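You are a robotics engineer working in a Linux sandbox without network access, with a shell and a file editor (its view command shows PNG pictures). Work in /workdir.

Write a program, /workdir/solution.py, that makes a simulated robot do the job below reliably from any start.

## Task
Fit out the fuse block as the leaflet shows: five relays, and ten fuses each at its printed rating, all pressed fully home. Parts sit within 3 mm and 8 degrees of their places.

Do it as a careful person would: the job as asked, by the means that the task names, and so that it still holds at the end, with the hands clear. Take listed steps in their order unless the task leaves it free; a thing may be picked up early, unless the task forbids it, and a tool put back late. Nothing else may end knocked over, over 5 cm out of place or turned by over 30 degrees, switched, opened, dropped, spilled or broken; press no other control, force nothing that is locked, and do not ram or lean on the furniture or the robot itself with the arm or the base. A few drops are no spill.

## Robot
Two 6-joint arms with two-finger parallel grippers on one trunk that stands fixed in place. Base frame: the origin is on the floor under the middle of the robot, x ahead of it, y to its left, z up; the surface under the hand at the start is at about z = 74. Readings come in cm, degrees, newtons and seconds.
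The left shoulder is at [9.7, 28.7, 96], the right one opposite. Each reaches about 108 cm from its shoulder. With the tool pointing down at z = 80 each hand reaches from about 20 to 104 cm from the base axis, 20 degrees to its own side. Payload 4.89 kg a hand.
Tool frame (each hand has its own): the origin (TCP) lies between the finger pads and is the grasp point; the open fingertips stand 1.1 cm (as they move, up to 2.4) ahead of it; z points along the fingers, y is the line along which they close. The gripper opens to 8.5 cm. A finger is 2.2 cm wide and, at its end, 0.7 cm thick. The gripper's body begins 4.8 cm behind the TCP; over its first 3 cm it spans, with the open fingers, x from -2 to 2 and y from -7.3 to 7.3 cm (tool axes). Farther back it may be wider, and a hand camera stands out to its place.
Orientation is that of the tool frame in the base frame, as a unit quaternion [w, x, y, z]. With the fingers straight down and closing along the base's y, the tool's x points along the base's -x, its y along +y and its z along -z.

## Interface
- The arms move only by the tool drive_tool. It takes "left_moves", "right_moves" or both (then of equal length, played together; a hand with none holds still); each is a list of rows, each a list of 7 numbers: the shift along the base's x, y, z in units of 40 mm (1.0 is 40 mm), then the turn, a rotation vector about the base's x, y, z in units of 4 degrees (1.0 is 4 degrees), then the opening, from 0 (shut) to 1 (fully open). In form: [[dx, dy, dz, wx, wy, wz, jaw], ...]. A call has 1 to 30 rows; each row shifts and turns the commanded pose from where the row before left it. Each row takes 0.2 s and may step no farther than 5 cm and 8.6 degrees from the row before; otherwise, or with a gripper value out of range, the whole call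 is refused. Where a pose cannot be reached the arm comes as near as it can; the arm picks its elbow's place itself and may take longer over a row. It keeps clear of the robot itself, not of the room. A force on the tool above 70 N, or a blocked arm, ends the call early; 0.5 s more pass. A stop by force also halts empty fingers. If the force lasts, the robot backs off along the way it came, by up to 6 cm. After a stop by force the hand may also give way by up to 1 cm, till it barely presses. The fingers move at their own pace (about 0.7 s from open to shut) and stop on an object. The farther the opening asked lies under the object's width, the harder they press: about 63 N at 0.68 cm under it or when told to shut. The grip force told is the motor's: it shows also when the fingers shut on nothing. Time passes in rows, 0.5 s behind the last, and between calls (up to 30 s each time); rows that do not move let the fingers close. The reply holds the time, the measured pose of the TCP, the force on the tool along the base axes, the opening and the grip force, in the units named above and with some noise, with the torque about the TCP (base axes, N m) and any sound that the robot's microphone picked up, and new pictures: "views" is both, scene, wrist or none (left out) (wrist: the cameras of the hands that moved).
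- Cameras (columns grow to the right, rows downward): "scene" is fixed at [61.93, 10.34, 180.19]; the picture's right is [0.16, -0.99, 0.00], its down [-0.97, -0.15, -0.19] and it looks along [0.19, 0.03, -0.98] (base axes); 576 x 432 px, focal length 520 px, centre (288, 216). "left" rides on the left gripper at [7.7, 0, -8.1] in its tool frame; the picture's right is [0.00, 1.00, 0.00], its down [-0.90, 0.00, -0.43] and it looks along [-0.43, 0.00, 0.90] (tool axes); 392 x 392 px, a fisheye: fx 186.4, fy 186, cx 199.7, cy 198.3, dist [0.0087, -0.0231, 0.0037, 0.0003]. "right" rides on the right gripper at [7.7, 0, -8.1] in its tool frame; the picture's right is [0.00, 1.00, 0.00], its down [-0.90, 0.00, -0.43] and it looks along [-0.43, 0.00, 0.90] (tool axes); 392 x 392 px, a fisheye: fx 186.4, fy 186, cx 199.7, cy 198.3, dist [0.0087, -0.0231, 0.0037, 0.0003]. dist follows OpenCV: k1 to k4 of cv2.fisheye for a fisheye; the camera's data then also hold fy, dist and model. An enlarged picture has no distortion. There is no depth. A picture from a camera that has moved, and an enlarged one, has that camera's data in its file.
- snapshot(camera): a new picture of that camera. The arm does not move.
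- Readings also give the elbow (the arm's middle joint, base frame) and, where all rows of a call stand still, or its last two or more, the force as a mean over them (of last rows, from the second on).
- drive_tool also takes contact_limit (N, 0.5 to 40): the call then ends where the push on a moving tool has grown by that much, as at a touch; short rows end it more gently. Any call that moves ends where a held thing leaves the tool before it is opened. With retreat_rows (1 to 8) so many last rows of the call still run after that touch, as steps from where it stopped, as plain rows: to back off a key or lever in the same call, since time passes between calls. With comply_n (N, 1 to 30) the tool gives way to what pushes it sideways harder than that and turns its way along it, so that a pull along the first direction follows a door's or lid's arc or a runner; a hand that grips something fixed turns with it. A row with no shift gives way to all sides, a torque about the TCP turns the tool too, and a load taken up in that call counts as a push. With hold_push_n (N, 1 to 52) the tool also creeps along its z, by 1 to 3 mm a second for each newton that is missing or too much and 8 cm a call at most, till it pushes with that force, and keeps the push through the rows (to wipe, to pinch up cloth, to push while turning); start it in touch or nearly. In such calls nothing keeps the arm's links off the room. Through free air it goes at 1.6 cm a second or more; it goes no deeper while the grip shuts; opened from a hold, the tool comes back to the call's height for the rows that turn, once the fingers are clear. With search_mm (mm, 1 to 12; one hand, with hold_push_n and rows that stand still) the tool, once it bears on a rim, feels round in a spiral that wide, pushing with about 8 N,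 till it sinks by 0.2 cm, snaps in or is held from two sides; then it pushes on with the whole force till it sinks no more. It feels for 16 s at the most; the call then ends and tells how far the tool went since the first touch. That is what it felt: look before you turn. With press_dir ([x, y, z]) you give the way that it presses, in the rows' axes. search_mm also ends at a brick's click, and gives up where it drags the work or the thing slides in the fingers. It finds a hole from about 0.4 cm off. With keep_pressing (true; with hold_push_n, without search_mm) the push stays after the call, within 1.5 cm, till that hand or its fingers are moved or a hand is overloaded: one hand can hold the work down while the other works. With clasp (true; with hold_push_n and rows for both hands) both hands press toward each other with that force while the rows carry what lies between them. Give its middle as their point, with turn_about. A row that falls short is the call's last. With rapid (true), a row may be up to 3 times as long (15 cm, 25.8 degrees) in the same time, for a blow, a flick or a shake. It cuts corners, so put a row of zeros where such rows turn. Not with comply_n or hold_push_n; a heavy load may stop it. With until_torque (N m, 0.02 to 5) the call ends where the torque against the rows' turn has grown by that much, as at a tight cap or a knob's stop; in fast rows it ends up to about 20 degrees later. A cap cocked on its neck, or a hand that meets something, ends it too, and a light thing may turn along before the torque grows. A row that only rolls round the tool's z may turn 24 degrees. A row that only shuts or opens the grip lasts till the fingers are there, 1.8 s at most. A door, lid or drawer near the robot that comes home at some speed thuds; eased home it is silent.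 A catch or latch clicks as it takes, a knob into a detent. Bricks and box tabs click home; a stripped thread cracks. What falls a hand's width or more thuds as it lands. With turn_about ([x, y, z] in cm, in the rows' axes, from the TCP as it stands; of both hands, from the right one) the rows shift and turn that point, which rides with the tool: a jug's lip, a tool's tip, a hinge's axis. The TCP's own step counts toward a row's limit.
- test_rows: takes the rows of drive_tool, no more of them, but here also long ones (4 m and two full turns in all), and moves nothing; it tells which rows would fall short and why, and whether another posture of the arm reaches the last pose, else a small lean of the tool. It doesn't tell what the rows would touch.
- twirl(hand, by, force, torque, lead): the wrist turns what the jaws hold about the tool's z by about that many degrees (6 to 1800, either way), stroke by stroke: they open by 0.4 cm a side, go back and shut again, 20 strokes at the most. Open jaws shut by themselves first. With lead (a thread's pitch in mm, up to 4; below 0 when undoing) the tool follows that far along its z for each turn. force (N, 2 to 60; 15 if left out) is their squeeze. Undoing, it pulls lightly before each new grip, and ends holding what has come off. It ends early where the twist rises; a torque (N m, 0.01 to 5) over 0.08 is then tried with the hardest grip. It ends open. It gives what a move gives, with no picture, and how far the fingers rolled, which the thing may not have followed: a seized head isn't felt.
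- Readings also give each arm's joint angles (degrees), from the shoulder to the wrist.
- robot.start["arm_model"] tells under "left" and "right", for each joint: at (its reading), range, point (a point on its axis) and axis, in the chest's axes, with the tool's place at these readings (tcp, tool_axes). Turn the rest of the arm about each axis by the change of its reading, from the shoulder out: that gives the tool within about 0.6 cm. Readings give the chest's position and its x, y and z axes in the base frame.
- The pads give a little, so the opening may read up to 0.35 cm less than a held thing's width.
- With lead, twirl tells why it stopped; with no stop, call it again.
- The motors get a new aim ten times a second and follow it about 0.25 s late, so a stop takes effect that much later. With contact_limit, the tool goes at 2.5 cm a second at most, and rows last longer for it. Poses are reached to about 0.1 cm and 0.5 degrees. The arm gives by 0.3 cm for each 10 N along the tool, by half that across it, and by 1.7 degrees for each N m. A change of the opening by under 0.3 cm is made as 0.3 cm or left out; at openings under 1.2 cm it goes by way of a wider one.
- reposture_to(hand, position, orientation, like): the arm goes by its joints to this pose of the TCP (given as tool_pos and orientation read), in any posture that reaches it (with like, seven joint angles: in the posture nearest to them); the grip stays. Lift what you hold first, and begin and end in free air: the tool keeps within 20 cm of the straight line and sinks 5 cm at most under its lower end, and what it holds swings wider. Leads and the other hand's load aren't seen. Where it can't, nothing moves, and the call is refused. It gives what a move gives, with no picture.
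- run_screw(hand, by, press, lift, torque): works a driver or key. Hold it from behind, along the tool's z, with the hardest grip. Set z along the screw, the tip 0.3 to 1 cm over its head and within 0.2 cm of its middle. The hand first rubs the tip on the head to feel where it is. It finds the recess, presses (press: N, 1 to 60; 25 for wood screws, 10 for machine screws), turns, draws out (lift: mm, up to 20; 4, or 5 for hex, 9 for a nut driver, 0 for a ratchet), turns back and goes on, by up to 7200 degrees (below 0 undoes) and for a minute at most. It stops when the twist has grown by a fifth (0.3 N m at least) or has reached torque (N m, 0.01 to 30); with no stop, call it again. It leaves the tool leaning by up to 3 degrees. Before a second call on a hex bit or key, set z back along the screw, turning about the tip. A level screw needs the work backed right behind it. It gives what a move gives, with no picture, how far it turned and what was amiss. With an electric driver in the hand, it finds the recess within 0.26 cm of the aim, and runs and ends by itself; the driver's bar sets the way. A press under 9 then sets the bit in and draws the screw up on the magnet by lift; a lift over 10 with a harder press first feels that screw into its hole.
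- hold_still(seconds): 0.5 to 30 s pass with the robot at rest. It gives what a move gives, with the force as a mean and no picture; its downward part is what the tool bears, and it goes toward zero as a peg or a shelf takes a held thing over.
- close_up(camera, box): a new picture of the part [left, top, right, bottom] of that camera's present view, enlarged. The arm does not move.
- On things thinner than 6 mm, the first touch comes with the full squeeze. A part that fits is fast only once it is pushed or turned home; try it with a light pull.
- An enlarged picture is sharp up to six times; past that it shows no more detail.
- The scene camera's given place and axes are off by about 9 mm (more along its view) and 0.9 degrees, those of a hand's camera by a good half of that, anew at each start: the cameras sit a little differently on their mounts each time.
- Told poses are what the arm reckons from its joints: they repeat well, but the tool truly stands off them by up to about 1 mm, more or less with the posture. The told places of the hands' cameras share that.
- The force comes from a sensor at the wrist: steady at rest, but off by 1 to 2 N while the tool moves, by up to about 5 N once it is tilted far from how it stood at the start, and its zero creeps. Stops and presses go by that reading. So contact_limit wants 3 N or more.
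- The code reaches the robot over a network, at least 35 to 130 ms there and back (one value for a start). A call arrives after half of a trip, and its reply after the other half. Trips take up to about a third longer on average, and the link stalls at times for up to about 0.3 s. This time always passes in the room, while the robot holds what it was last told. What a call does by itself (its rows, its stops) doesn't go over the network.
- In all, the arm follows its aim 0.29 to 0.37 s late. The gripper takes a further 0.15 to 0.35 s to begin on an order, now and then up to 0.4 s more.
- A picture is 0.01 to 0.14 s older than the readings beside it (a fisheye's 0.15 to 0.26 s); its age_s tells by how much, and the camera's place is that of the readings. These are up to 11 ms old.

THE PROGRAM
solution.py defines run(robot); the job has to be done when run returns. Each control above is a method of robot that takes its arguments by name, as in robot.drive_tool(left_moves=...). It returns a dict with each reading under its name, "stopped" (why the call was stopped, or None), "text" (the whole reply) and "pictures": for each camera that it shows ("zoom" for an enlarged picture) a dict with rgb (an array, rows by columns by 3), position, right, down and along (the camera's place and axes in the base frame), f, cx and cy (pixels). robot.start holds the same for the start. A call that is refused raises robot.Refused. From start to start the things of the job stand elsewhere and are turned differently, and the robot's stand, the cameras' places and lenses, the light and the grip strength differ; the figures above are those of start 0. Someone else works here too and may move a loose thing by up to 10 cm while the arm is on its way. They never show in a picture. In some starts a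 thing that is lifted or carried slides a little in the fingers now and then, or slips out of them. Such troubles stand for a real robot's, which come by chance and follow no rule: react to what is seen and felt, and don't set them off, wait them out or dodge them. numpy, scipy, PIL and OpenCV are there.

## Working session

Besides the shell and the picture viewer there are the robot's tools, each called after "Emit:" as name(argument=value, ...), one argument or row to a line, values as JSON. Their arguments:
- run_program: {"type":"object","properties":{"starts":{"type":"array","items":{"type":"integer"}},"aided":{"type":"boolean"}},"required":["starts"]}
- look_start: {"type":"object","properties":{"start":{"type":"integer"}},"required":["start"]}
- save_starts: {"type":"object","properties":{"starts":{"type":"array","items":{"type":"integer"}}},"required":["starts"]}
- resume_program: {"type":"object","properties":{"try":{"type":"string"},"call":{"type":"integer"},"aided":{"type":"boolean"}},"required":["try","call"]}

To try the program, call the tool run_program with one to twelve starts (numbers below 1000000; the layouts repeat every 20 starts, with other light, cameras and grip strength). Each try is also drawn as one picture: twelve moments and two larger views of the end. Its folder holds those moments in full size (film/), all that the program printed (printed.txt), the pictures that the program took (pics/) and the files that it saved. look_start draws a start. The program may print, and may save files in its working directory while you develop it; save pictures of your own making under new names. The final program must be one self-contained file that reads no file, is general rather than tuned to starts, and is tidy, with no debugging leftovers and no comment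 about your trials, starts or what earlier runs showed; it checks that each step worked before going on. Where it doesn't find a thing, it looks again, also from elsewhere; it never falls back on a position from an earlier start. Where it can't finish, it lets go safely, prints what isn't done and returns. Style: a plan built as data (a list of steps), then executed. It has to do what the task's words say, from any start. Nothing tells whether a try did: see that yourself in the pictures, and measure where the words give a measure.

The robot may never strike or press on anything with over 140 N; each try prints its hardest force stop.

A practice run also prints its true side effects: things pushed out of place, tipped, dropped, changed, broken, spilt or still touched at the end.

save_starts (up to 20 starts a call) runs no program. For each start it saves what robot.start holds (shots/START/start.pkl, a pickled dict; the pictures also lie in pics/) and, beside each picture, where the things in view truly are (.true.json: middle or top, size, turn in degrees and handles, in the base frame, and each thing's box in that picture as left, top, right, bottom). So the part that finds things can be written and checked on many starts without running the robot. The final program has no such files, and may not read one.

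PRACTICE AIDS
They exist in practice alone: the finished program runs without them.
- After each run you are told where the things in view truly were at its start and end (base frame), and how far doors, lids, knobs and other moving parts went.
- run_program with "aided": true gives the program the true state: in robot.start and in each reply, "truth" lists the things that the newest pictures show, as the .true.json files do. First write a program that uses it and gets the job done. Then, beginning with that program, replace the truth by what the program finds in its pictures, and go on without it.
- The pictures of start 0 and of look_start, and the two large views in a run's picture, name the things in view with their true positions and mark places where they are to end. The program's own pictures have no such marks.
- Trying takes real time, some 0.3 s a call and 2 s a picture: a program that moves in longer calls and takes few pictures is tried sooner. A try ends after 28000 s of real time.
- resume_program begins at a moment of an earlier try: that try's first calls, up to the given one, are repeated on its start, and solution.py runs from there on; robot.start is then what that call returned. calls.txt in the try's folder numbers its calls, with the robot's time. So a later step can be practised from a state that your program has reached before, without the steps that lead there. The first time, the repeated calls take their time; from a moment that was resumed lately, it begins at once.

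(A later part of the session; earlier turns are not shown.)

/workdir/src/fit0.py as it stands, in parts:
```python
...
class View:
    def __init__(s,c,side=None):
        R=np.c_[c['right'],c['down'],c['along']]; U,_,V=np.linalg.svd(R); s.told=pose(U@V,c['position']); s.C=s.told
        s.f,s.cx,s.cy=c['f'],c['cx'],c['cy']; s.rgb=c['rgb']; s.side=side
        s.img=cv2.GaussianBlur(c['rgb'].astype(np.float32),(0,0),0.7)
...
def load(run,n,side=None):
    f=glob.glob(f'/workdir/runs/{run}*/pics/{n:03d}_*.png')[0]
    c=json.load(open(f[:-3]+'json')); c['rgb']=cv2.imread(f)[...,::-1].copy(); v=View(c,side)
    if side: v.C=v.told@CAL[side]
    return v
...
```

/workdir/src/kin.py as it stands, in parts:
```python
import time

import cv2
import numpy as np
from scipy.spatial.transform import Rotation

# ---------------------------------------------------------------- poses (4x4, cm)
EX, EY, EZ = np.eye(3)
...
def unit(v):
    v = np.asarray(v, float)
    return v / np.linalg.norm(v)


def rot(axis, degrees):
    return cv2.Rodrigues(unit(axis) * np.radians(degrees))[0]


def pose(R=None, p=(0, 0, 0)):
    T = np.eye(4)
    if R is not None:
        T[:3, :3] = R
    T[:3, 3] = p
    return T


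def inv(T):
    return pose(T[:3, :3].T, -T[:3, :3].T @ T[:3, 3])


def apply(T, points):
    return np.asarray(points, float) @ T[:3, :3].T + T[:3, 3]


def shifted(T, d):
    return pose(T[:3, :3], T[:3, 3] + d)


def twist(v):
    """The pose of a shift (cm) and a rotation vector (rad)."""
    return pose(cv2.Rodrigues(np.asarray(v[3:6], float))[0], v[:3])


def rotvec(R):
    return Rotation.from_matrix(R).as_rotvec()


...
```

View /workdir/v/a.png

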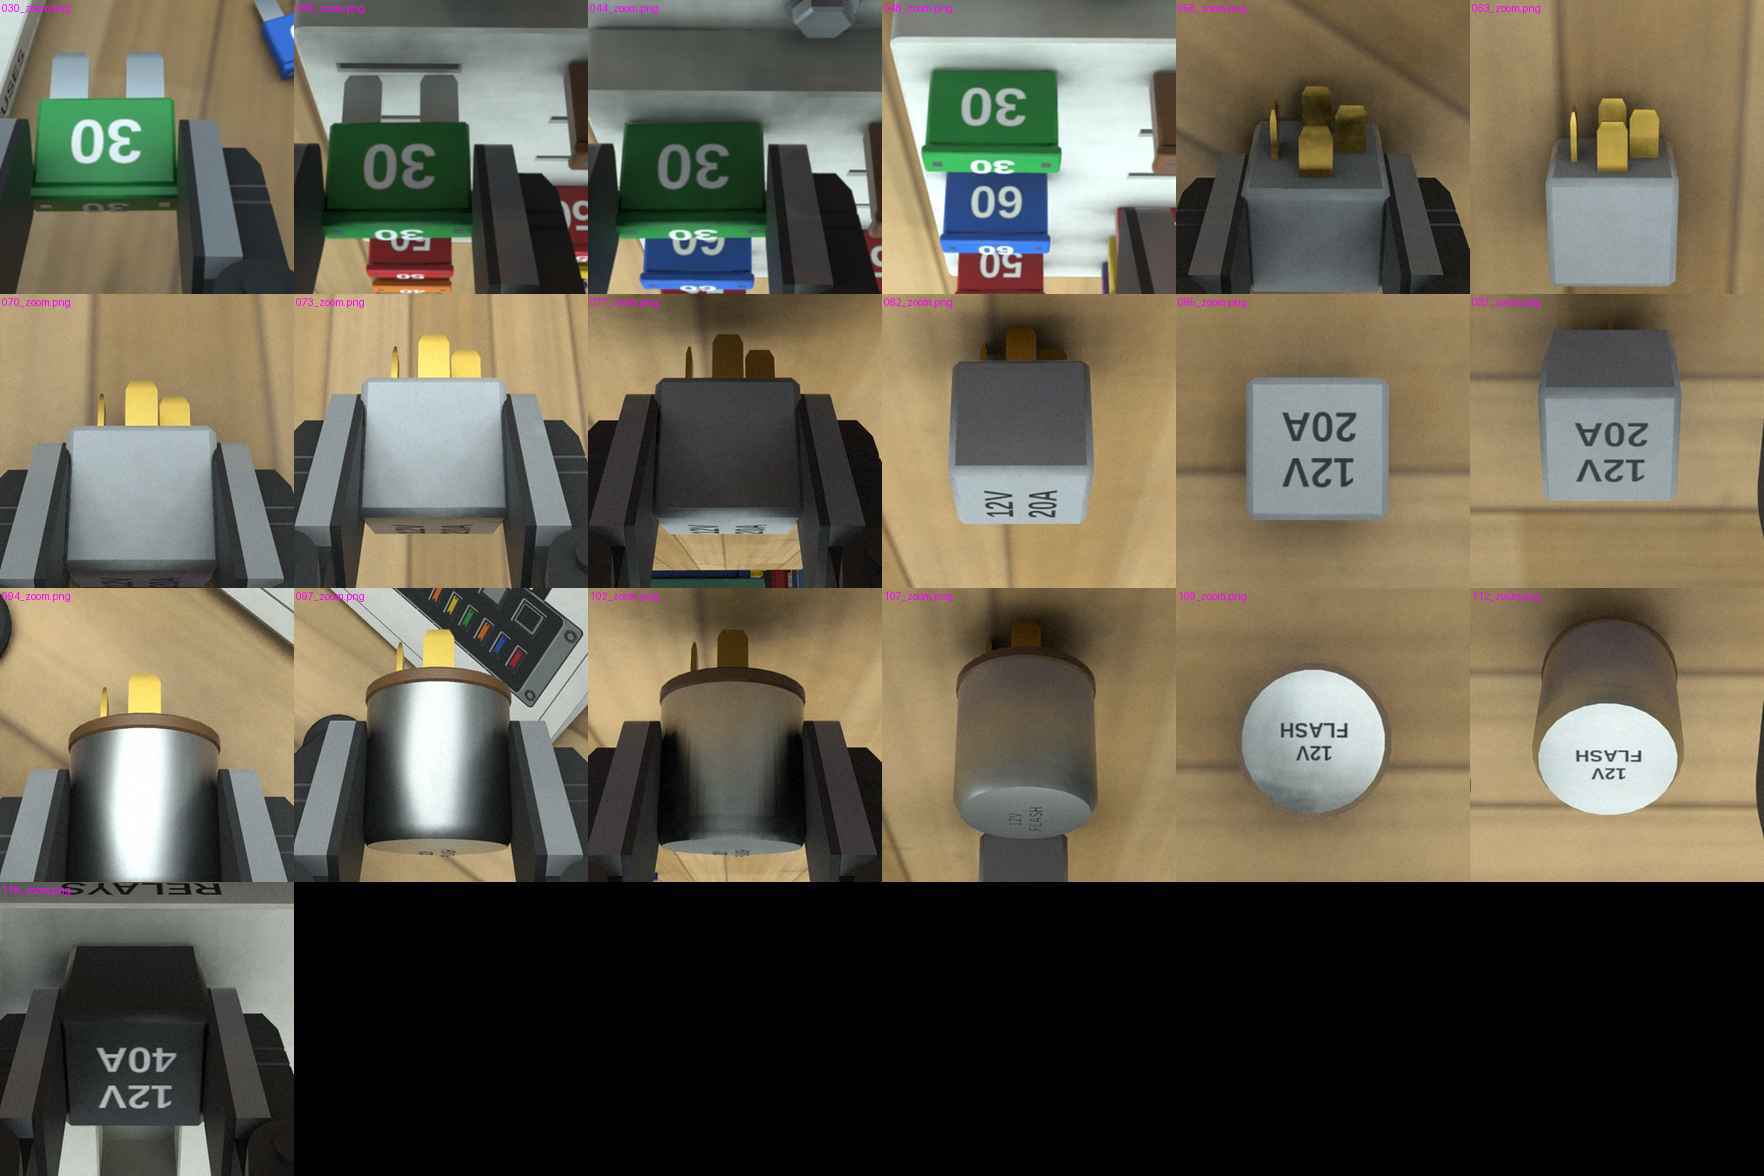

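```bash
cd /workdir
cat > src/shapes.py <<'EOF'
from kin import *  # build: drop

# ---------------------------------------------------------------- shapes (cm)

CORNERS = np.array(list(itertools.product((1.0, -1.0), repeat=3)))


def cuboid(low, high, bevel=0.0):
    middle, half = np.add(high, low) / 2, np.subtract(high, low) / 2
    if not bevel:
        return middle + CORNERS * half
    return middle + np.concatenate([CORNERS * (half - bevel * (1 - e)) for e in np.eye(3)])


def blade(x, y, half_width, length, turn=0.0):
    outline = ((half_width, 0.0), (half_width, 0.15 - length), (half_width - 0.12, -length))
    corners = [(s * a, t * 0.04, z) for a, z in outline for s in (1, -1) for t in (1, -1)]
    return apply(pose(rot(EZ, turn), (x, y, 0)), corners)


def drum(*rings):
    angles = np.radians(np.arange(0, 360, 10))
    return np.array([(r * np.cos(a), r * np.sin(a), z) for r, z in rings for a in angles])


def marks(points, tangents):
    """Edge rows for lines on an upward face that is brighter to the right of each tangent."""
    up = np.tile(EZ, (len(points), 1))
    return np.c_[points, tangents, up, up, np.ones(len(points))]


def hollow(x, y, half_x, half_y, step=0.2):
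    """Edge rows for the rim of a dark rectangle in the face z = 0."""
    points, tangents = [], []
    for tangent, length, away in ((EX, half_x, half_y), (EY, half_y, half_x), (-EX, half_x, half_y), (-EY, half_y, half_x)):
        n = max(1, int(2 * length / step) - 1)
        for t in np.linspace(-length, length, n + 2)[1:-1]:
            points.append(np.array([x, y, 0.0]) + t * tangent + away * np.cross(tangent, EZ))
            tangents.append(tangent)
    return marks(np.array(points), np.array(tangents))


class Shape:
    """Convex solids (the body, then the metal pins) and points along their edges.

    An edge row holds a point, the tangent, the normals of the two faces that meet there, and whether the
    way of the contrast is known.
    """

    def __init__(self, body, pins=(), extra=(), step=0.16):
        self.body, self.pins = list(body), list(pins)
        self.planes, rows = [], list(extra)
        for corners in self.body + self.pins:
            hull = ConvexHull(corners)
            self.planes.append(np.unique(hull.equations.round(5), axis=0))
            normals = hull.equations[:, :3]
            for face, k in itertools.product(range(len(normals)), range(3)):
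                other = hull.neighbors[face, k]
                a, b = corners[np.delete(hull.simplices[face], k)]
                length = np.linalg.norm(b - a)
                if other > face and normals[face] @ normals[other] < 0.9999 and length > 0.17:
                    n = max(1, int(length / step))
                    points = a + (b - a) * (np.arange(n)[:, None] + 0.5) / n
                    rows.append(np.c_[points, np.tile(np.r_[(b - a) / length, normals[face], normals[other], 0], (n, 1))])
        self.edges = np.concatenate(rows)
        self.corners = np.concatenate(self.body + self.pins)
        self.middle = (self.corners.max(0) + self.corners.min(0)) / 2

    def printed(self, rows):
        other = copy.copy(self)
        other.edges = np.concatenate([self.edges, rows])
        return other

    def seen_edges(self, T, eye, blinds=()):
        """The edge rows that an eye sees of the shape at T, past the boxes given."""
        local = apply(inv(T), eye)
        e = self.edges
        a, b = ((local - e[:, :3]) * e[:, 6:9]).sum(1), ((local - e[:, :3]) * e[:, 9:12]).sum(1)
        sharp = ((e[:, 6:9] * e[:, 9:12]).sum(1) < 0.8) | (e[:, 12] != 0)
        e = e[(np.maximum(a, b) > 0) & (sharp | (a * b < 0))]
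        for planes in self.planes:
            e = e[~behind(e[:, :3], local, planes, -0.012)]
        for box in blinds:
            e = e[~behind(apply(T, e[:, :3]), eye, box.planes(), 0.05)]
        return e


def behind(points, eye, planes, grow=0.0):
    """Which points a convex solid hides from an eye."""
    a = points @ planes[:, :3].T + planes[:, 3] - grow
    b = planes[:, :3] @ eye + planes[:, 3] - grow
    t = a / (a - b + 1e-12)
    enter, leave = np.where(a > b, t, 0.0).max(1, initial=0.0), np.where(a <= b, t, 1.0).min(1, initial=1.0)
    return enter < leave


class Box:
    """A box in a frame, with the room that the hand should leave round it."""

    def __init__(self, frame, low, high, berth=0.0):
        self.T = frame @ pose(p=np.add(high, low) / 2)
        self.half = np.abs(np.subtract(high, low)) / 2
        self.berth = berth

    def moved(self, T):
        return Box(T @ self.T, -self.half, self.half, self.berth)

    def corners(self):
        return apply(self.T, CORNERS * self.half)

    def planes(self):
        normals = np.r_[self.T[:3, :3].T, -self.T[:3, :3].T]
        return np.c_[normals, -normals @ self.T[:3, 3] - np.tile(self.half, 2)]

    def skin(self, step):
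        """Points on the box's faces."""
        axes = [np.linspace(-h, h, int(np.ceil(2 * h / step)) + 1) for h in self.half]
        grid = np.stack(np.meshgrid(*axes), -1).reshape(-1, 3)
        return apply(self.T, grid[np.isclose(np.abs(grid), self.half).any(1)])


# ---------------------------------------------------------------- the parts; z = 0 is the face that seats

FUSE = Shape([cuboid((-1.35, -0.39, 0), (1.35, 0.39, 1.92)), cuboid((-1.46, -0.44, 1.92), (1.46, 0.44, 2.15))],
             [blade(x, 0, 0.405, 1.28) for x in (0.815, -0.815)], step=0.12)
RELAY_PINS = ((0, 0.84, 0), (0, -0.84, 0), (0.84, 0, 90), (-0.7, 0, 0))
CUBE = Shape([cuboid((-1.4, -1.4, 0), (1.4, 1.4, 2.6), 0.15)], [blade(x, y, 0.32, 1.1, turn) for x, y, turn in RELAY_PINS])
CAN = Shape([drum((1.46, 0.3), (1.46, 2.95), (1.42, 3.1), (1.3, 3.2)), drum((1.52, 0), (1.52, 0.3))],
            [blade(x, y, 0.32, 1.1, turn) for x, y, turn in RELAY_PINS[:3]])

# ---------------------------------------------------------------- the fixtures; z = 0 is the top face

BLOCK_HEIGHT, RACK_HEIGHT = 4.38, 1.73
RACK_OFFSET = 29.2
FUSE_SEATS = [(-2.2, (4.5 - i) * 2.6) for i in range(10)]
RELAY_SEATS = [(3.4, (2 - i) * 5.2) for i in range(5)]
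HOLDER_SLOTS = [(x, (2.5 - i) * 2.6) for x in (2.5, -2.5) for i in range(6)]
TRAY_POCKETS = [(x, (1 - i) * 5.0) for x in (2.5, -2.5) for i in range(3)]

BLOCK_RIMS = [hollow(x + dx, y, 0.538, 0.197) for x, y in FUSE_SEATS for dx in (0.81, -0.81)] + [
    hollow(x + dx, y + dy, *((0.197, 0.452) if turn else (0.452, 0.197))) for x, y in RELAY_SEATS for dx, dy, turn in RELAY_PINS]
BLOCK_OUTLINE = Shape([cuboid((-6.1, -14.1, -4.1), (6.1, 14.1, 0))], step=0.4)
BLOCK = Shape([cuboid((-6.1, -14.1, -4.1), (6.1, 14.1, 0))], extra=BLOCK_RIMS, step=100)
HOLDER = Shape([cuboid((-4.65, -7.9, -1.45), (4.65, 7.9, 0))], extra=[hollow(x, y, 1.31, 0.15) for x, y in HOLDER_SLOTS], step=0.5)
TRAY = Shape([cuboid((-4.8, -7.45, -1.45), (4.8, 7.45, 0))], extra=[hollow(x, y, 1.13, 1.05, 0.3) for x, y in TRAY_POCKETS], step=0.5)

LEAFLET_SIZE, LEAFLET_SLOPE = (42.0, 29.7), 64.0


def leaflet_board(length):
    """The lowest part of the leaflet's board; the origin is the middle of the edge that it stands on."""
    return apply(pose(rot(EY, -LEAFLET_SLOPE)), cuboid((0, -LEAFLET_SIZE[0] / 2, -0.05), (length, LEAFLET_SIZE[0] / 2, 0)))


LEAFLET = Shape([leaflet_board(LEAFLET_SIZE[1])], step=0.7)

# ---------------------------------------------------------------- the gripper, in the tool's frame

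FULL_OPENING = 8.55
PAD_HALF_WIDTH = 1.1


def fingertip(opening):
    """How far the fingertips stand ahead of the TCP."""
    return np.sqrt(5.715 ** 2 - (opening / 2 - 0.5) ** 2) - 3.2


def finger_boxes(opening):
    tip, y, frame = fingertip(opening), opening / 2, np.eye(4)
    boxes = []
    for s in (1, -1):
        boxes += [Box(frame, (-PAD_HALF_WIDTH, s * y, tip - 3.75), (PAD_HALF_WIDTH, s * (y + 0.75), tip)),
                  Box(frame, (-0.75, s * (y + 0.75), tip - 4.0), (0.75, s * (y + 1.35), tip - 0.65)),
                  Box(frame, (-1.5, s * (y + 0.1), tip - 5.4), (1.5, s * (y + 3.15), tip - 3.9))]
    return boxes


def palm_boxes(opening):
    span, frame = min(7.6, 5.9 + opening / 3), np.eye(4)
    return [Box(frame, (-2.0, -(span + opening / 2 + 3.1) / 2, -5.2), (2.0, (span + opening / 2 + 3.1) / 2, -4.8)),
            Box(frame, (-2.0, -span, -10.2), (2.0, span, -5.2))] + [
            Box(frame, (-2.0, s * (opening / 2 - 0.5) / 2, -4.8), (2.0, s * (opening / 2 + 4.2), fingertip(opening) - 5.4)) for s in (1, -1)]


WRIST_BOXES = [Box(pose(rot(EY, -25), (8.0, 0, -10.1)), (-1.5, -1.4, -1.3), (1.5, 1.4, 1.3)),
               Box(pose(rot(EY, -25), (5.2, 0, -11.7)), (-1.8, -0.7, -0.5), (1.8, 0.7, 0.5)),
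               Box(np.eye(4), (-5.6, -2.0, -12.2), (-3.2, 2.0, -8.3))]
EOF
python3 - <<'EOF'
s=open('/workdir/src/kin.py').read()
s=s.replace("import time\n\nimport cv2\nimport numpy as np\nfrom scipy.spatial.transform import Rotation\n","import copy\nimport itertools\n\nimport cv2\nimport numpy as np\nfrom scipy.optimize import least_squares\nfrom scipy.spatial import ConvexHull\nfrom scipy.spatial.transform import Rotation\n")
open('/workdir/src/kin.py','w').write(s)
EOF
cat > src/vision.py <<'EOF'
from shapes import *  # build: drop

# ---------------------------------------------------------------- pictures


def camera_pose(picture):
    axes = np.c_[picture["right"], picture["down"], picture["along"]]
    return pose(Rotation.from_matrix(axes).as_matrix(), picture["position"])


def project(lens, local):
    """Array indices (column, row) of points given in a camera's frame."""
    xy, z = local[..., :2], local[..., 2:]
    if lens.get("model") == "fisheye":
        r = np.linalg.norm(xy, axis=-1, keepdims=True) + 1e-9
        angle = np.minimum(np.arctan2(r, z), 1.6)
        xy = xy / r * angle * (1 + sum(k * angle ** (2 * i + 2) for i, k in enumerate(lens["dist"])))
    else:
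        xy = xy / np.maximum(z, 0.1)
    return xy * (lens["f"], lens.get("fy", lens["f"])) + (lens["cx"] - 0.5, lens["cy"] - 0.5)


class View:
    """A picture, its camera's pose, and the boxes of the hand that carries the camera."""

    def __init__(self, picture, T, hand_boxes=(), inside=None):
        self.lens = picture
        self.rgb = np.asarray(picture["rgb"], np.float32)
        self.smooth = cv2.GaussianBlur(self.rgb, (0, 0), 0.7)
        self.T, self.eye = T, T[:3, 3]
        self.hand_boxes = list(hand_boxes)
        self.inside = np.ones(self.rgb.shape[:2], np.uint8) if inside is None else inside

    def pixel(self, points):
        return project(self.lens, apply(inv(self.T), points))

    def sample(self, pixels, image=None):
        grid = pixels.reshape(len(pixels), -1, 2).astype(np.float32)
        out = cv2.remap(self.smooth if image is None else image, grid[..., 0], grid[..., 1], cv2.INTER_LINEAR)
        return out.reshape(pixels.shape[:-1] + out.shape[2:])

    def scale(self, point):
        """Pixels per cm across the line of sight at a point."""
        side = unit(np.cross(point - self.eye, self.T[:3, 1]))
        return np.linalg.norm(np.subtract(*self.pixel([point, point + 0.1 * side]))) * 10

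    def square_on(self, frame, half, step):
        """The picture as a camera in the same place would take it that faced the xy plane of a frame."""
        nx, ny = (int(h / step) for h in np.broadcast_to(half, 2))
        x, y = np.meshgrid(np.arange(-nx, nx + 1) * step, np.arange(ny, -ny - 1, -1) * step)
        pixels = self.pixel(apply(frame, np.stack([x, y, 0 * x], -1)))
        blur = 0.45 * step * self.scale(frame[:3, 3])
        source = cv2.GaussianBlur(self.rgb, (0, 0), blur) if blur > 0.5 else self.rgb
        inside = self.sample(pixels, self.inside * np.float32(1)) > 0.99
        eye = apply(inv(frame), self.eye)
        lens = dict(rgb=self.sample(pixels, source), f=eye[2] / step, cx=nx + 0.5 + eye[0] / step, cy=ny + 0.5 - eye[1] / step)
        return View(lens, pose(frame[:3, :3] * (1, -1, -1), self.eye), self.hand_boxes, inside.astype(np.uint8))

    def on_plane(self, pixels, point, normal=EZ):
        """Where the rays of a plain picture's pixels meet a plane."""
        xy = (np.asarray(pixels, float) + 0.5 - (self.lens["cx"], self.lens["cy"])) / self.lens["f"]
        rays = np.concatenate([xy, np.ones_like(xy[..., :1])], -1) @ self.T[:3, :3].T
        return self.eye + rays * (((point - self.eye) @ normal) / (rays @ normal))[..., None]

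    def cover(self, solids, grow=0):
        """Mask of a plain picture's pixels that the solids (each a set of corners) cover."""
        mask = np.zeros(self.inside.shape, np.uint8)
        for corners in solids:
            local = apply(inv(self.T), corners)
            near, far = local[local[:, 2] < 0.5], local[local[:, 2] >= 0.5]
            if len(far):
                cuts = [a + (b - a) * (0.5 - a[2]) / (b[2] - a[2]) for a in near for b in far]
                hull = cv2.convexHull(project(self.lens, np.array([*far, *cuts])).astype(np.float32))
                cv2.fillConvexPoly(mask, np.round(hull * 4).astype(np.int32), 1, shift=2)
        if grow:
            mask = cv2.dilate(mask, cv2.getStructuringElement(cv2.MORPH_ELLIPSE, (2 * grow + 1, 2 * grow + 1)))
        return mask > 0

    def free(self, boxes=(), grow=2):
        """Mask of the pixels that show neither the hand nor any of the boxes."""
        return (self.inside > 0) & ~self.cover([box.corners() for box in self.hand_boxes + list(boxes)], grow)


# ---------------------------------------------------------------- fitting a shape to a picture's edges


def edge_pixels(view, T, edges):
    """The pixels of edge rows, and the unit normals there (toward the brighter side, where that is known)."""
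    at = view.pixel(apply(T, edges[:, :3]))
    along = view.pixel(apply(T, edges[:, :3] + 0.01 * edges[:, 3:6])) - at
    along /= np.linalg.norm(along, axis=1, keepdims=True) + 1e-12
    return at, along[:, ::-1] * (-1, 1)


def nearest_edges(view, at, normals, signed, reach):
    """How far along each normal the likeliest edge lies, and how much it is to be trusted."""
    offsets = np.arange(-reach - 1, reach + 1.01, 0.5)
    line = at[:, None] + offsets[:, None] * normals[:, None]
    along = normals[:, None, ::-1] * (1, -1)
    profile = sum(view.sample(line + k * along) for k in (-1.2, 0, 1.2)) / 3
    rise = profile[:, 2:] - profile[:, :-2]
    slope = np.where(signed[:, None], rise.mean(2), np.sqrt((rise ** 2).mean(2)))
    before, here, after = slope[:, :-2], slope[:, 1:-1], slope[:, 2:]
    offsets = offsets[2:-2]
    merit = (here >= after) * (here > before) * (here > 1.2) * np.sqrt(np.abs(here)) * np.exp(-(offsets / reach) ** 2)
    i, k = np.arange(len(at)), merit.argmax(1)
    bend = np.minimum(before[i, k] - 2 * here[i, k] + after[i, k], -1e-6)
    found = merit[i, k] > 0
    offset = np.where(found, offsets[k] + 0.25 * (before[i, k] - after[i, k]) / bend, 0.0)
    return offset, found * np.minimum(1.0, here[i, k] / 5)


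def fit_pose(view, shape, T, spread, blinds=(), reach=0.15, frame=None):
    """Moves a shape's pose till its edges lie on the picture's.

    spread gives the expected error along (cm) and about (degrees) the axes of a frame; reach is how far
    off (cm) the edges may be at first. Returns the pose and the share of the edges that agree with it.
    """
    frame = pose(p=apply(T, shape.middle)) if frame is None else frame
    prior = np.diag(np.r_[spread[:3], np.radians(spread[3:])] ** -2.0)
    local, x = inv(frame) @ T, np.zeros(6)
    scale = view.scale(frame[:3, 3])
    finest = max(1.5, 0.035 * scale)
    size = np.array(view.inside.shape[::-1])
    for turn, wide in enumerate(np.r_[np.geomspace(max(finest, reach * scale), finest, 6), finest]):
        T = frame @ twist(x) @ local
        if turn % 3 == 0:
            edges = shape.seen_edges(T, view.eye, view.hand_boxes + list(blinds))
            at = view.pixel(apply(T, edges[:, :3]))
            edges = edges[((at > wide + 2) & (at < size - wide - 3)).all(1)]
        if len(edges) < 15:
            return T, 0.0
        at, normals = edge_pixels(view, T, edges)
        offset, trust = nearest_edges(view, at, normals, edges[:, 12] != 0, wide)
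        J = np.stack([((view.pixel(apply(frame @ twist(x + 1e-5 * e) @ local, edges[:, :3])) - at) * normals).sum(1) / 1e-5
                      for e in np.eye(6)], 1)
        step = np.zeros(6)
        for _ in range(6):
            miss = offset - J @ step
            weight = trust / (1 + (3 * miss / wide) ** 2) ** 2 / (0.7 * wide) ** 2
            step = np.linalg.solve(J.T @ (weight[:, None] * J) + prior, J.T @ (weight * offset) - prior @ x)
        x = x + step
    return frame @ twist(x) @ local, float(np.mean(trust * (np.abs(miss) < 0.6 * finest)))


def edge_field(flat):
    """Per pixel the doubled angle of the edge there, as a vector that is near 1 long on a clear edge."""
    image = np.log(flat.smooth + 25)
    gx, gy = cv2.Sobel(image, cv2.CV_32F, 1, 0) / 8, cv2.Sobel(image, cv2.CV_32F, 0, 1) / 8
    xx, yy, xy = (gx * gx).mean(2), (gy * gy).mean(2), (gx * gy).mean(2)
    return np.stack([xx - yy, 2 * xy], -1) / (xx + yy + 0.04 ** 2)[..., None]


def search(flat, shape, poses, radius, body=None, pins=None, blinds=()):
    """Slides a shape over a square-on picture, from each of the poses, and ranks the best place of each.

    body and pins are maps (-1 to 1) of how much each pixel looks like these. Returns (score, pose) pairs.
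    """
    free = flat.free(blinds) & (cv2.erode(flat.inside, np.ones((5, 5), np.uint8)) > 0)
    blank = np.zeros(free.shape, np.float32)
    maps = np.dstack([edge_field(flat), blank if body is None else body, blank if pins is None else pins])
    maps = (maps * free[..., None]).astype(np.float32)
    normal, results = flat.T[:3, 2], []
    for T in poses:
        middle = apply(T, shape.middle)
        slide = max(1, int(radius * flat.scale(middle)))
        edges = shape.seen_edges(T, flat.eye)
        at, normals = edge_pixels(flat, T, edges)
        at = np.round(at).astype(int)
        shown = ((at >= 0) & (at < free.shape[::-1])).all(1)
        if shown.sum() < 15:
            continue
        at, normals = at[shown], normals[shown]
        template = np.zeros(maps.shape, np.float32)
        doubled = np.c_[normals[:, 0] ** 2 - normals[:, 1] ** 2, 2 * normals[:, 0] * normals[:, 1]]
        np.add.at(template[..., :2], (at[:, 1], at[:, 0]), doubled / len(at))
        solid = flat.cover([apply(T, c) for c in shape.body])
        metal = flat.cover([apply(T, c) for c in shape.pins]) & ~solid
        rim = (cv2.dilate(solid.astype(np.uint8), np.ones((7, 7), np.uint8)) > 0) & ~solid & ~metal
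        template[..., 2] = 0.6 * solid / max(1, solid.sum()) - 0.4 * rim / max(1, rim.sum())
        template[..., 3] = 0.4 * metal / max(1, metal.sum(), 0.08 * solid.sum())
        x, y, w, h = cv2.boundingRect(template.any(2).astype(np.uint8))
        window = cv2.copyMakeBorder(maps, slide, slide, slide, slide, cv2.BORDER_CONSTANT)[y:y + h + 2 * slide, x:x + w + 2 * slide]
        _, score, _, best = cv2.minMaxLoc(cv2.matchTemplate(window, template[y:y + h, x:x + w], cv2.TM_CCORR))
        place = flat.on_plane(flat.pixel(middle) + np.subtract(best, slide), middle, normal)
        results.append((score, shifted(T, place - middle)))
    return sorted(results, key=lambda result: -result[0])


def learn_print(flat, z, region, light, count):
    """Edge rows of the lettering within a region of a picture that is square-on to a shape's upward face."""
    grey = flat.smooth.mean(2)
    low, high = np.percentile(grey[region], (2, 98))
    ink = (grey > (low + high) / 2) if light else (grey < (low + high) / 2)
    gx, gy = cv2.Sobel(grey, cv2.CV_32F, 1, 0) / 8, cv2.Sobel(grey, cv2.CV_32F, 0, 1) / 8
    slope = np.hypot(gx, gy)
    border = ink & (cv2.erode(ink.astype(np.uint8), np.ones((3, 3), np.uint8)) == 0)
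    rows, columns = np.nonzero(border & region & (slope > 2))
    pick = np.unique(np.linspace(0, len(rows) - 1, count).astype(int)) if len(rows) else []
    rows, columns = rows[pick], columns[pick]
    if not len(rows):
        return np.zeros((0, 13))
    at = np.c_[columns, rows].astype(float)
    normals = np.c_[gx[rows, columns], gy[rows, columns]] / slope[rows, columns, None]
    offset, trust = nearest_edges(flat, at, normals, np.ones(len(at), bool), 2.5)
    step = z[1]
    xy = (at + offset[:, None] * normals - (np.array(grey.shape[::-1]) - 1) / 2) * (step, -step)
    return marks(np.c_[xy, np.full(len(xy), z[0])], np.c_[normals[:, ::-1], np.zeros(len(xy))])[trust > 0]
EOF
cat > t.py <<'EOF'
import sys,time; sys.path.insert(0,'src')
import fit0
from vision import *
import pickle,json
np.set_printoptions(precision=3,suppress=True,linewidth=200)
def darkness(flat):
    g=np.log(flat.smooth.max(2)+10); ref=np.median(g[flat.inside>0])
    return np.clip((ref-g-0.35)*4,-1,1)
for k in range(20):
    s=pickle.load(open(f'shots/{k}/start.pkl','rb')); c=s['pictures']['scene']
    pur=[t for n in ('scene','left') for t in json.load(open(f'shots/{k}/pics/000_{n}.true.json'))['things'] if t['name']=='purple fuse'][0]['centre']
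    v=View(c,camera_pose(c)); t=time.time()
    F=pose(p=(75,0,74+BLOCK_HEIGHT)); flat=v.square_on(F,(52,60),.4)
    r=search(flat,BLOCK_OUTLINE,[F@pose(rot(EZ,a)) for a in range(-40,41,4)],38,darkness(flat))
    print(k,round(r[0][0],2),r[0][1][:3,3]-(np.array(pur)+[2.45,-35.7,2.2]),np.degrees(rotvec(r[0][1][:3,:3]))[2].round(),round(time.time()-t,1))
EOF
python3 t.py
```

```text
0 1.01 [-0.433 -0.103 -0.02 ] 0.0 0.3
1 1.45 [-2.208 -1.645 -0.02 ] 0.0 0.3
2 1.32 [ 0.285 -1.02  -0.02 ] 0.0 0.2
3 1.27 [-0.326 -0.921 -0.02 ] 0.0 0.2
4 1.29 [-1.343 -0.515 -0.02 ] 0.0 0.2
5 1.2 [ 0.789 -0.507 -0.02 ] 0.0 0.3
6 1.28 [-0.126  1.113 -0.02 ] 0.0 0.2
7 1.39 [-0.747  0.407 -0.02 ] 0.0 0.2
8 1.42 [-0.052 -1.237 -0.02 ] 0.0 0.3
9 1.24 [-0.533  1.734 -0.02 ] 0.0 0.3
10 1.14 [ 0.397  0.108 -0.02 ] 0.0 0.3
11 1.11 [ 0.286 -0.912 -0.02 ] 0.0 0.3
12 1.28 [ 0.899  2.243 -0.02 ] 0.0 0.2
13 1.31 [-0.439  1.436 -0.02 ] 0.0 0.3
14 1.37 [-0.554 -1.156 -0.02 ] 0.0 0.3
15 1.32 [ 1.715 -0.408 -0.02 ] 0.0 0.3
16 1.12 [-0.415 -1.52  -0.02 ] 0.0 0.2
17 1.26 [ 2.344  0.449 -0.02 ] 0.0 0.4
18 1.32 [ 1.205 -0.408 -0.02 ] 0.0 0.3
19 1.16 [-2.274  2.006 -0.02 ] 4.0 0.3
```

```bash
cd /workdir && ls -la . src runs
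```

```text
.:
total 60
drwxr-xr-x  8 agent agent 4096 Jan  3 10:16 .
drwxr-xr-x 22 root  root  4096 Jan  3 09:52 ..
-rw-r--r--  1 agent agent 2881 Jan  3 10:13 ba.py
-rw-r--r--  1 agent agent  632 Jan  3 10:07 mont.py
drwxr-xr-x  2 agent agent 4096 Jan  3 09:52 pics
drwxr-xr-x  7 agent agent 4096 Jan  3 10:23 runs
drwxr-xr-x 22 agent agent 4096 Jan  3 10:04 shots
-rw-r--r--  1 agent agent 3693 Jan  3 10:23 solution.py
drwxr-xr-x  3 agent agent 4096 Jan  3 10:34 src
drwxr-xr-x  3 agent agent 4096 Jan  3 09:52 start0
-rw-r--r--  1 agent agent  889 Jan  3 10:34 t.py
-rw-r--r--  1 agent agent 3393 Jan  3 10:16 t2.py
-rw-r--r--  1 agent agent  670 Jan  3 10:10 t_kin.py
drwxr-xr-x  2 agent agent 4096 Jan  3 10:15 v

runs:
total 28
drwxr-xr-x 7 agent agent 4096 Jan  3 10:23 .
drwxr-xr-x 8 agent agent 4096 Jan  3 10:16 ..
drwxr-xr-x 4 agent agent 4096 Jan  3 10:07 002_start0
drwxr-xr-x 4 agent agent 4096 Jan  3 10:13 003_start0
drwxr-xr-x 4 agent agent 4096 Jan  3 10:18 004_start0
drwxr-xr-x 4 agent agent 4096 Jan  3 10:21 005_start0
drwxr-xr-x 4 agent agent 4096 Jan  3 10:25 006_start0

src:
total 56
drwxr-xr-x 3 agent agent  4096 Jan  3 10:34 .
drwxr-xr-x 8 agent agent  4096 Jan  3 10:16 ..
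drwxr-xr-x 2 agent agent  4096 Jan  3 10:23 __pycache__
-rw-r--r-- 1 agent agent  3974 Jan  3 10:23 dev.py
-rw-r--r-- 1 agent agent  6911 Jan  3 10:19 fit0.py
-rw-r--r-- 1 agent agent  5121 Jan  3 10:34 kin.py
-rw-r--r-- 1 agent agent  8651 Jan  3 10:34 shapes.py
-rw-r--r-- 1 agent agent 11382 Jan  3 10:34 vision.py
```

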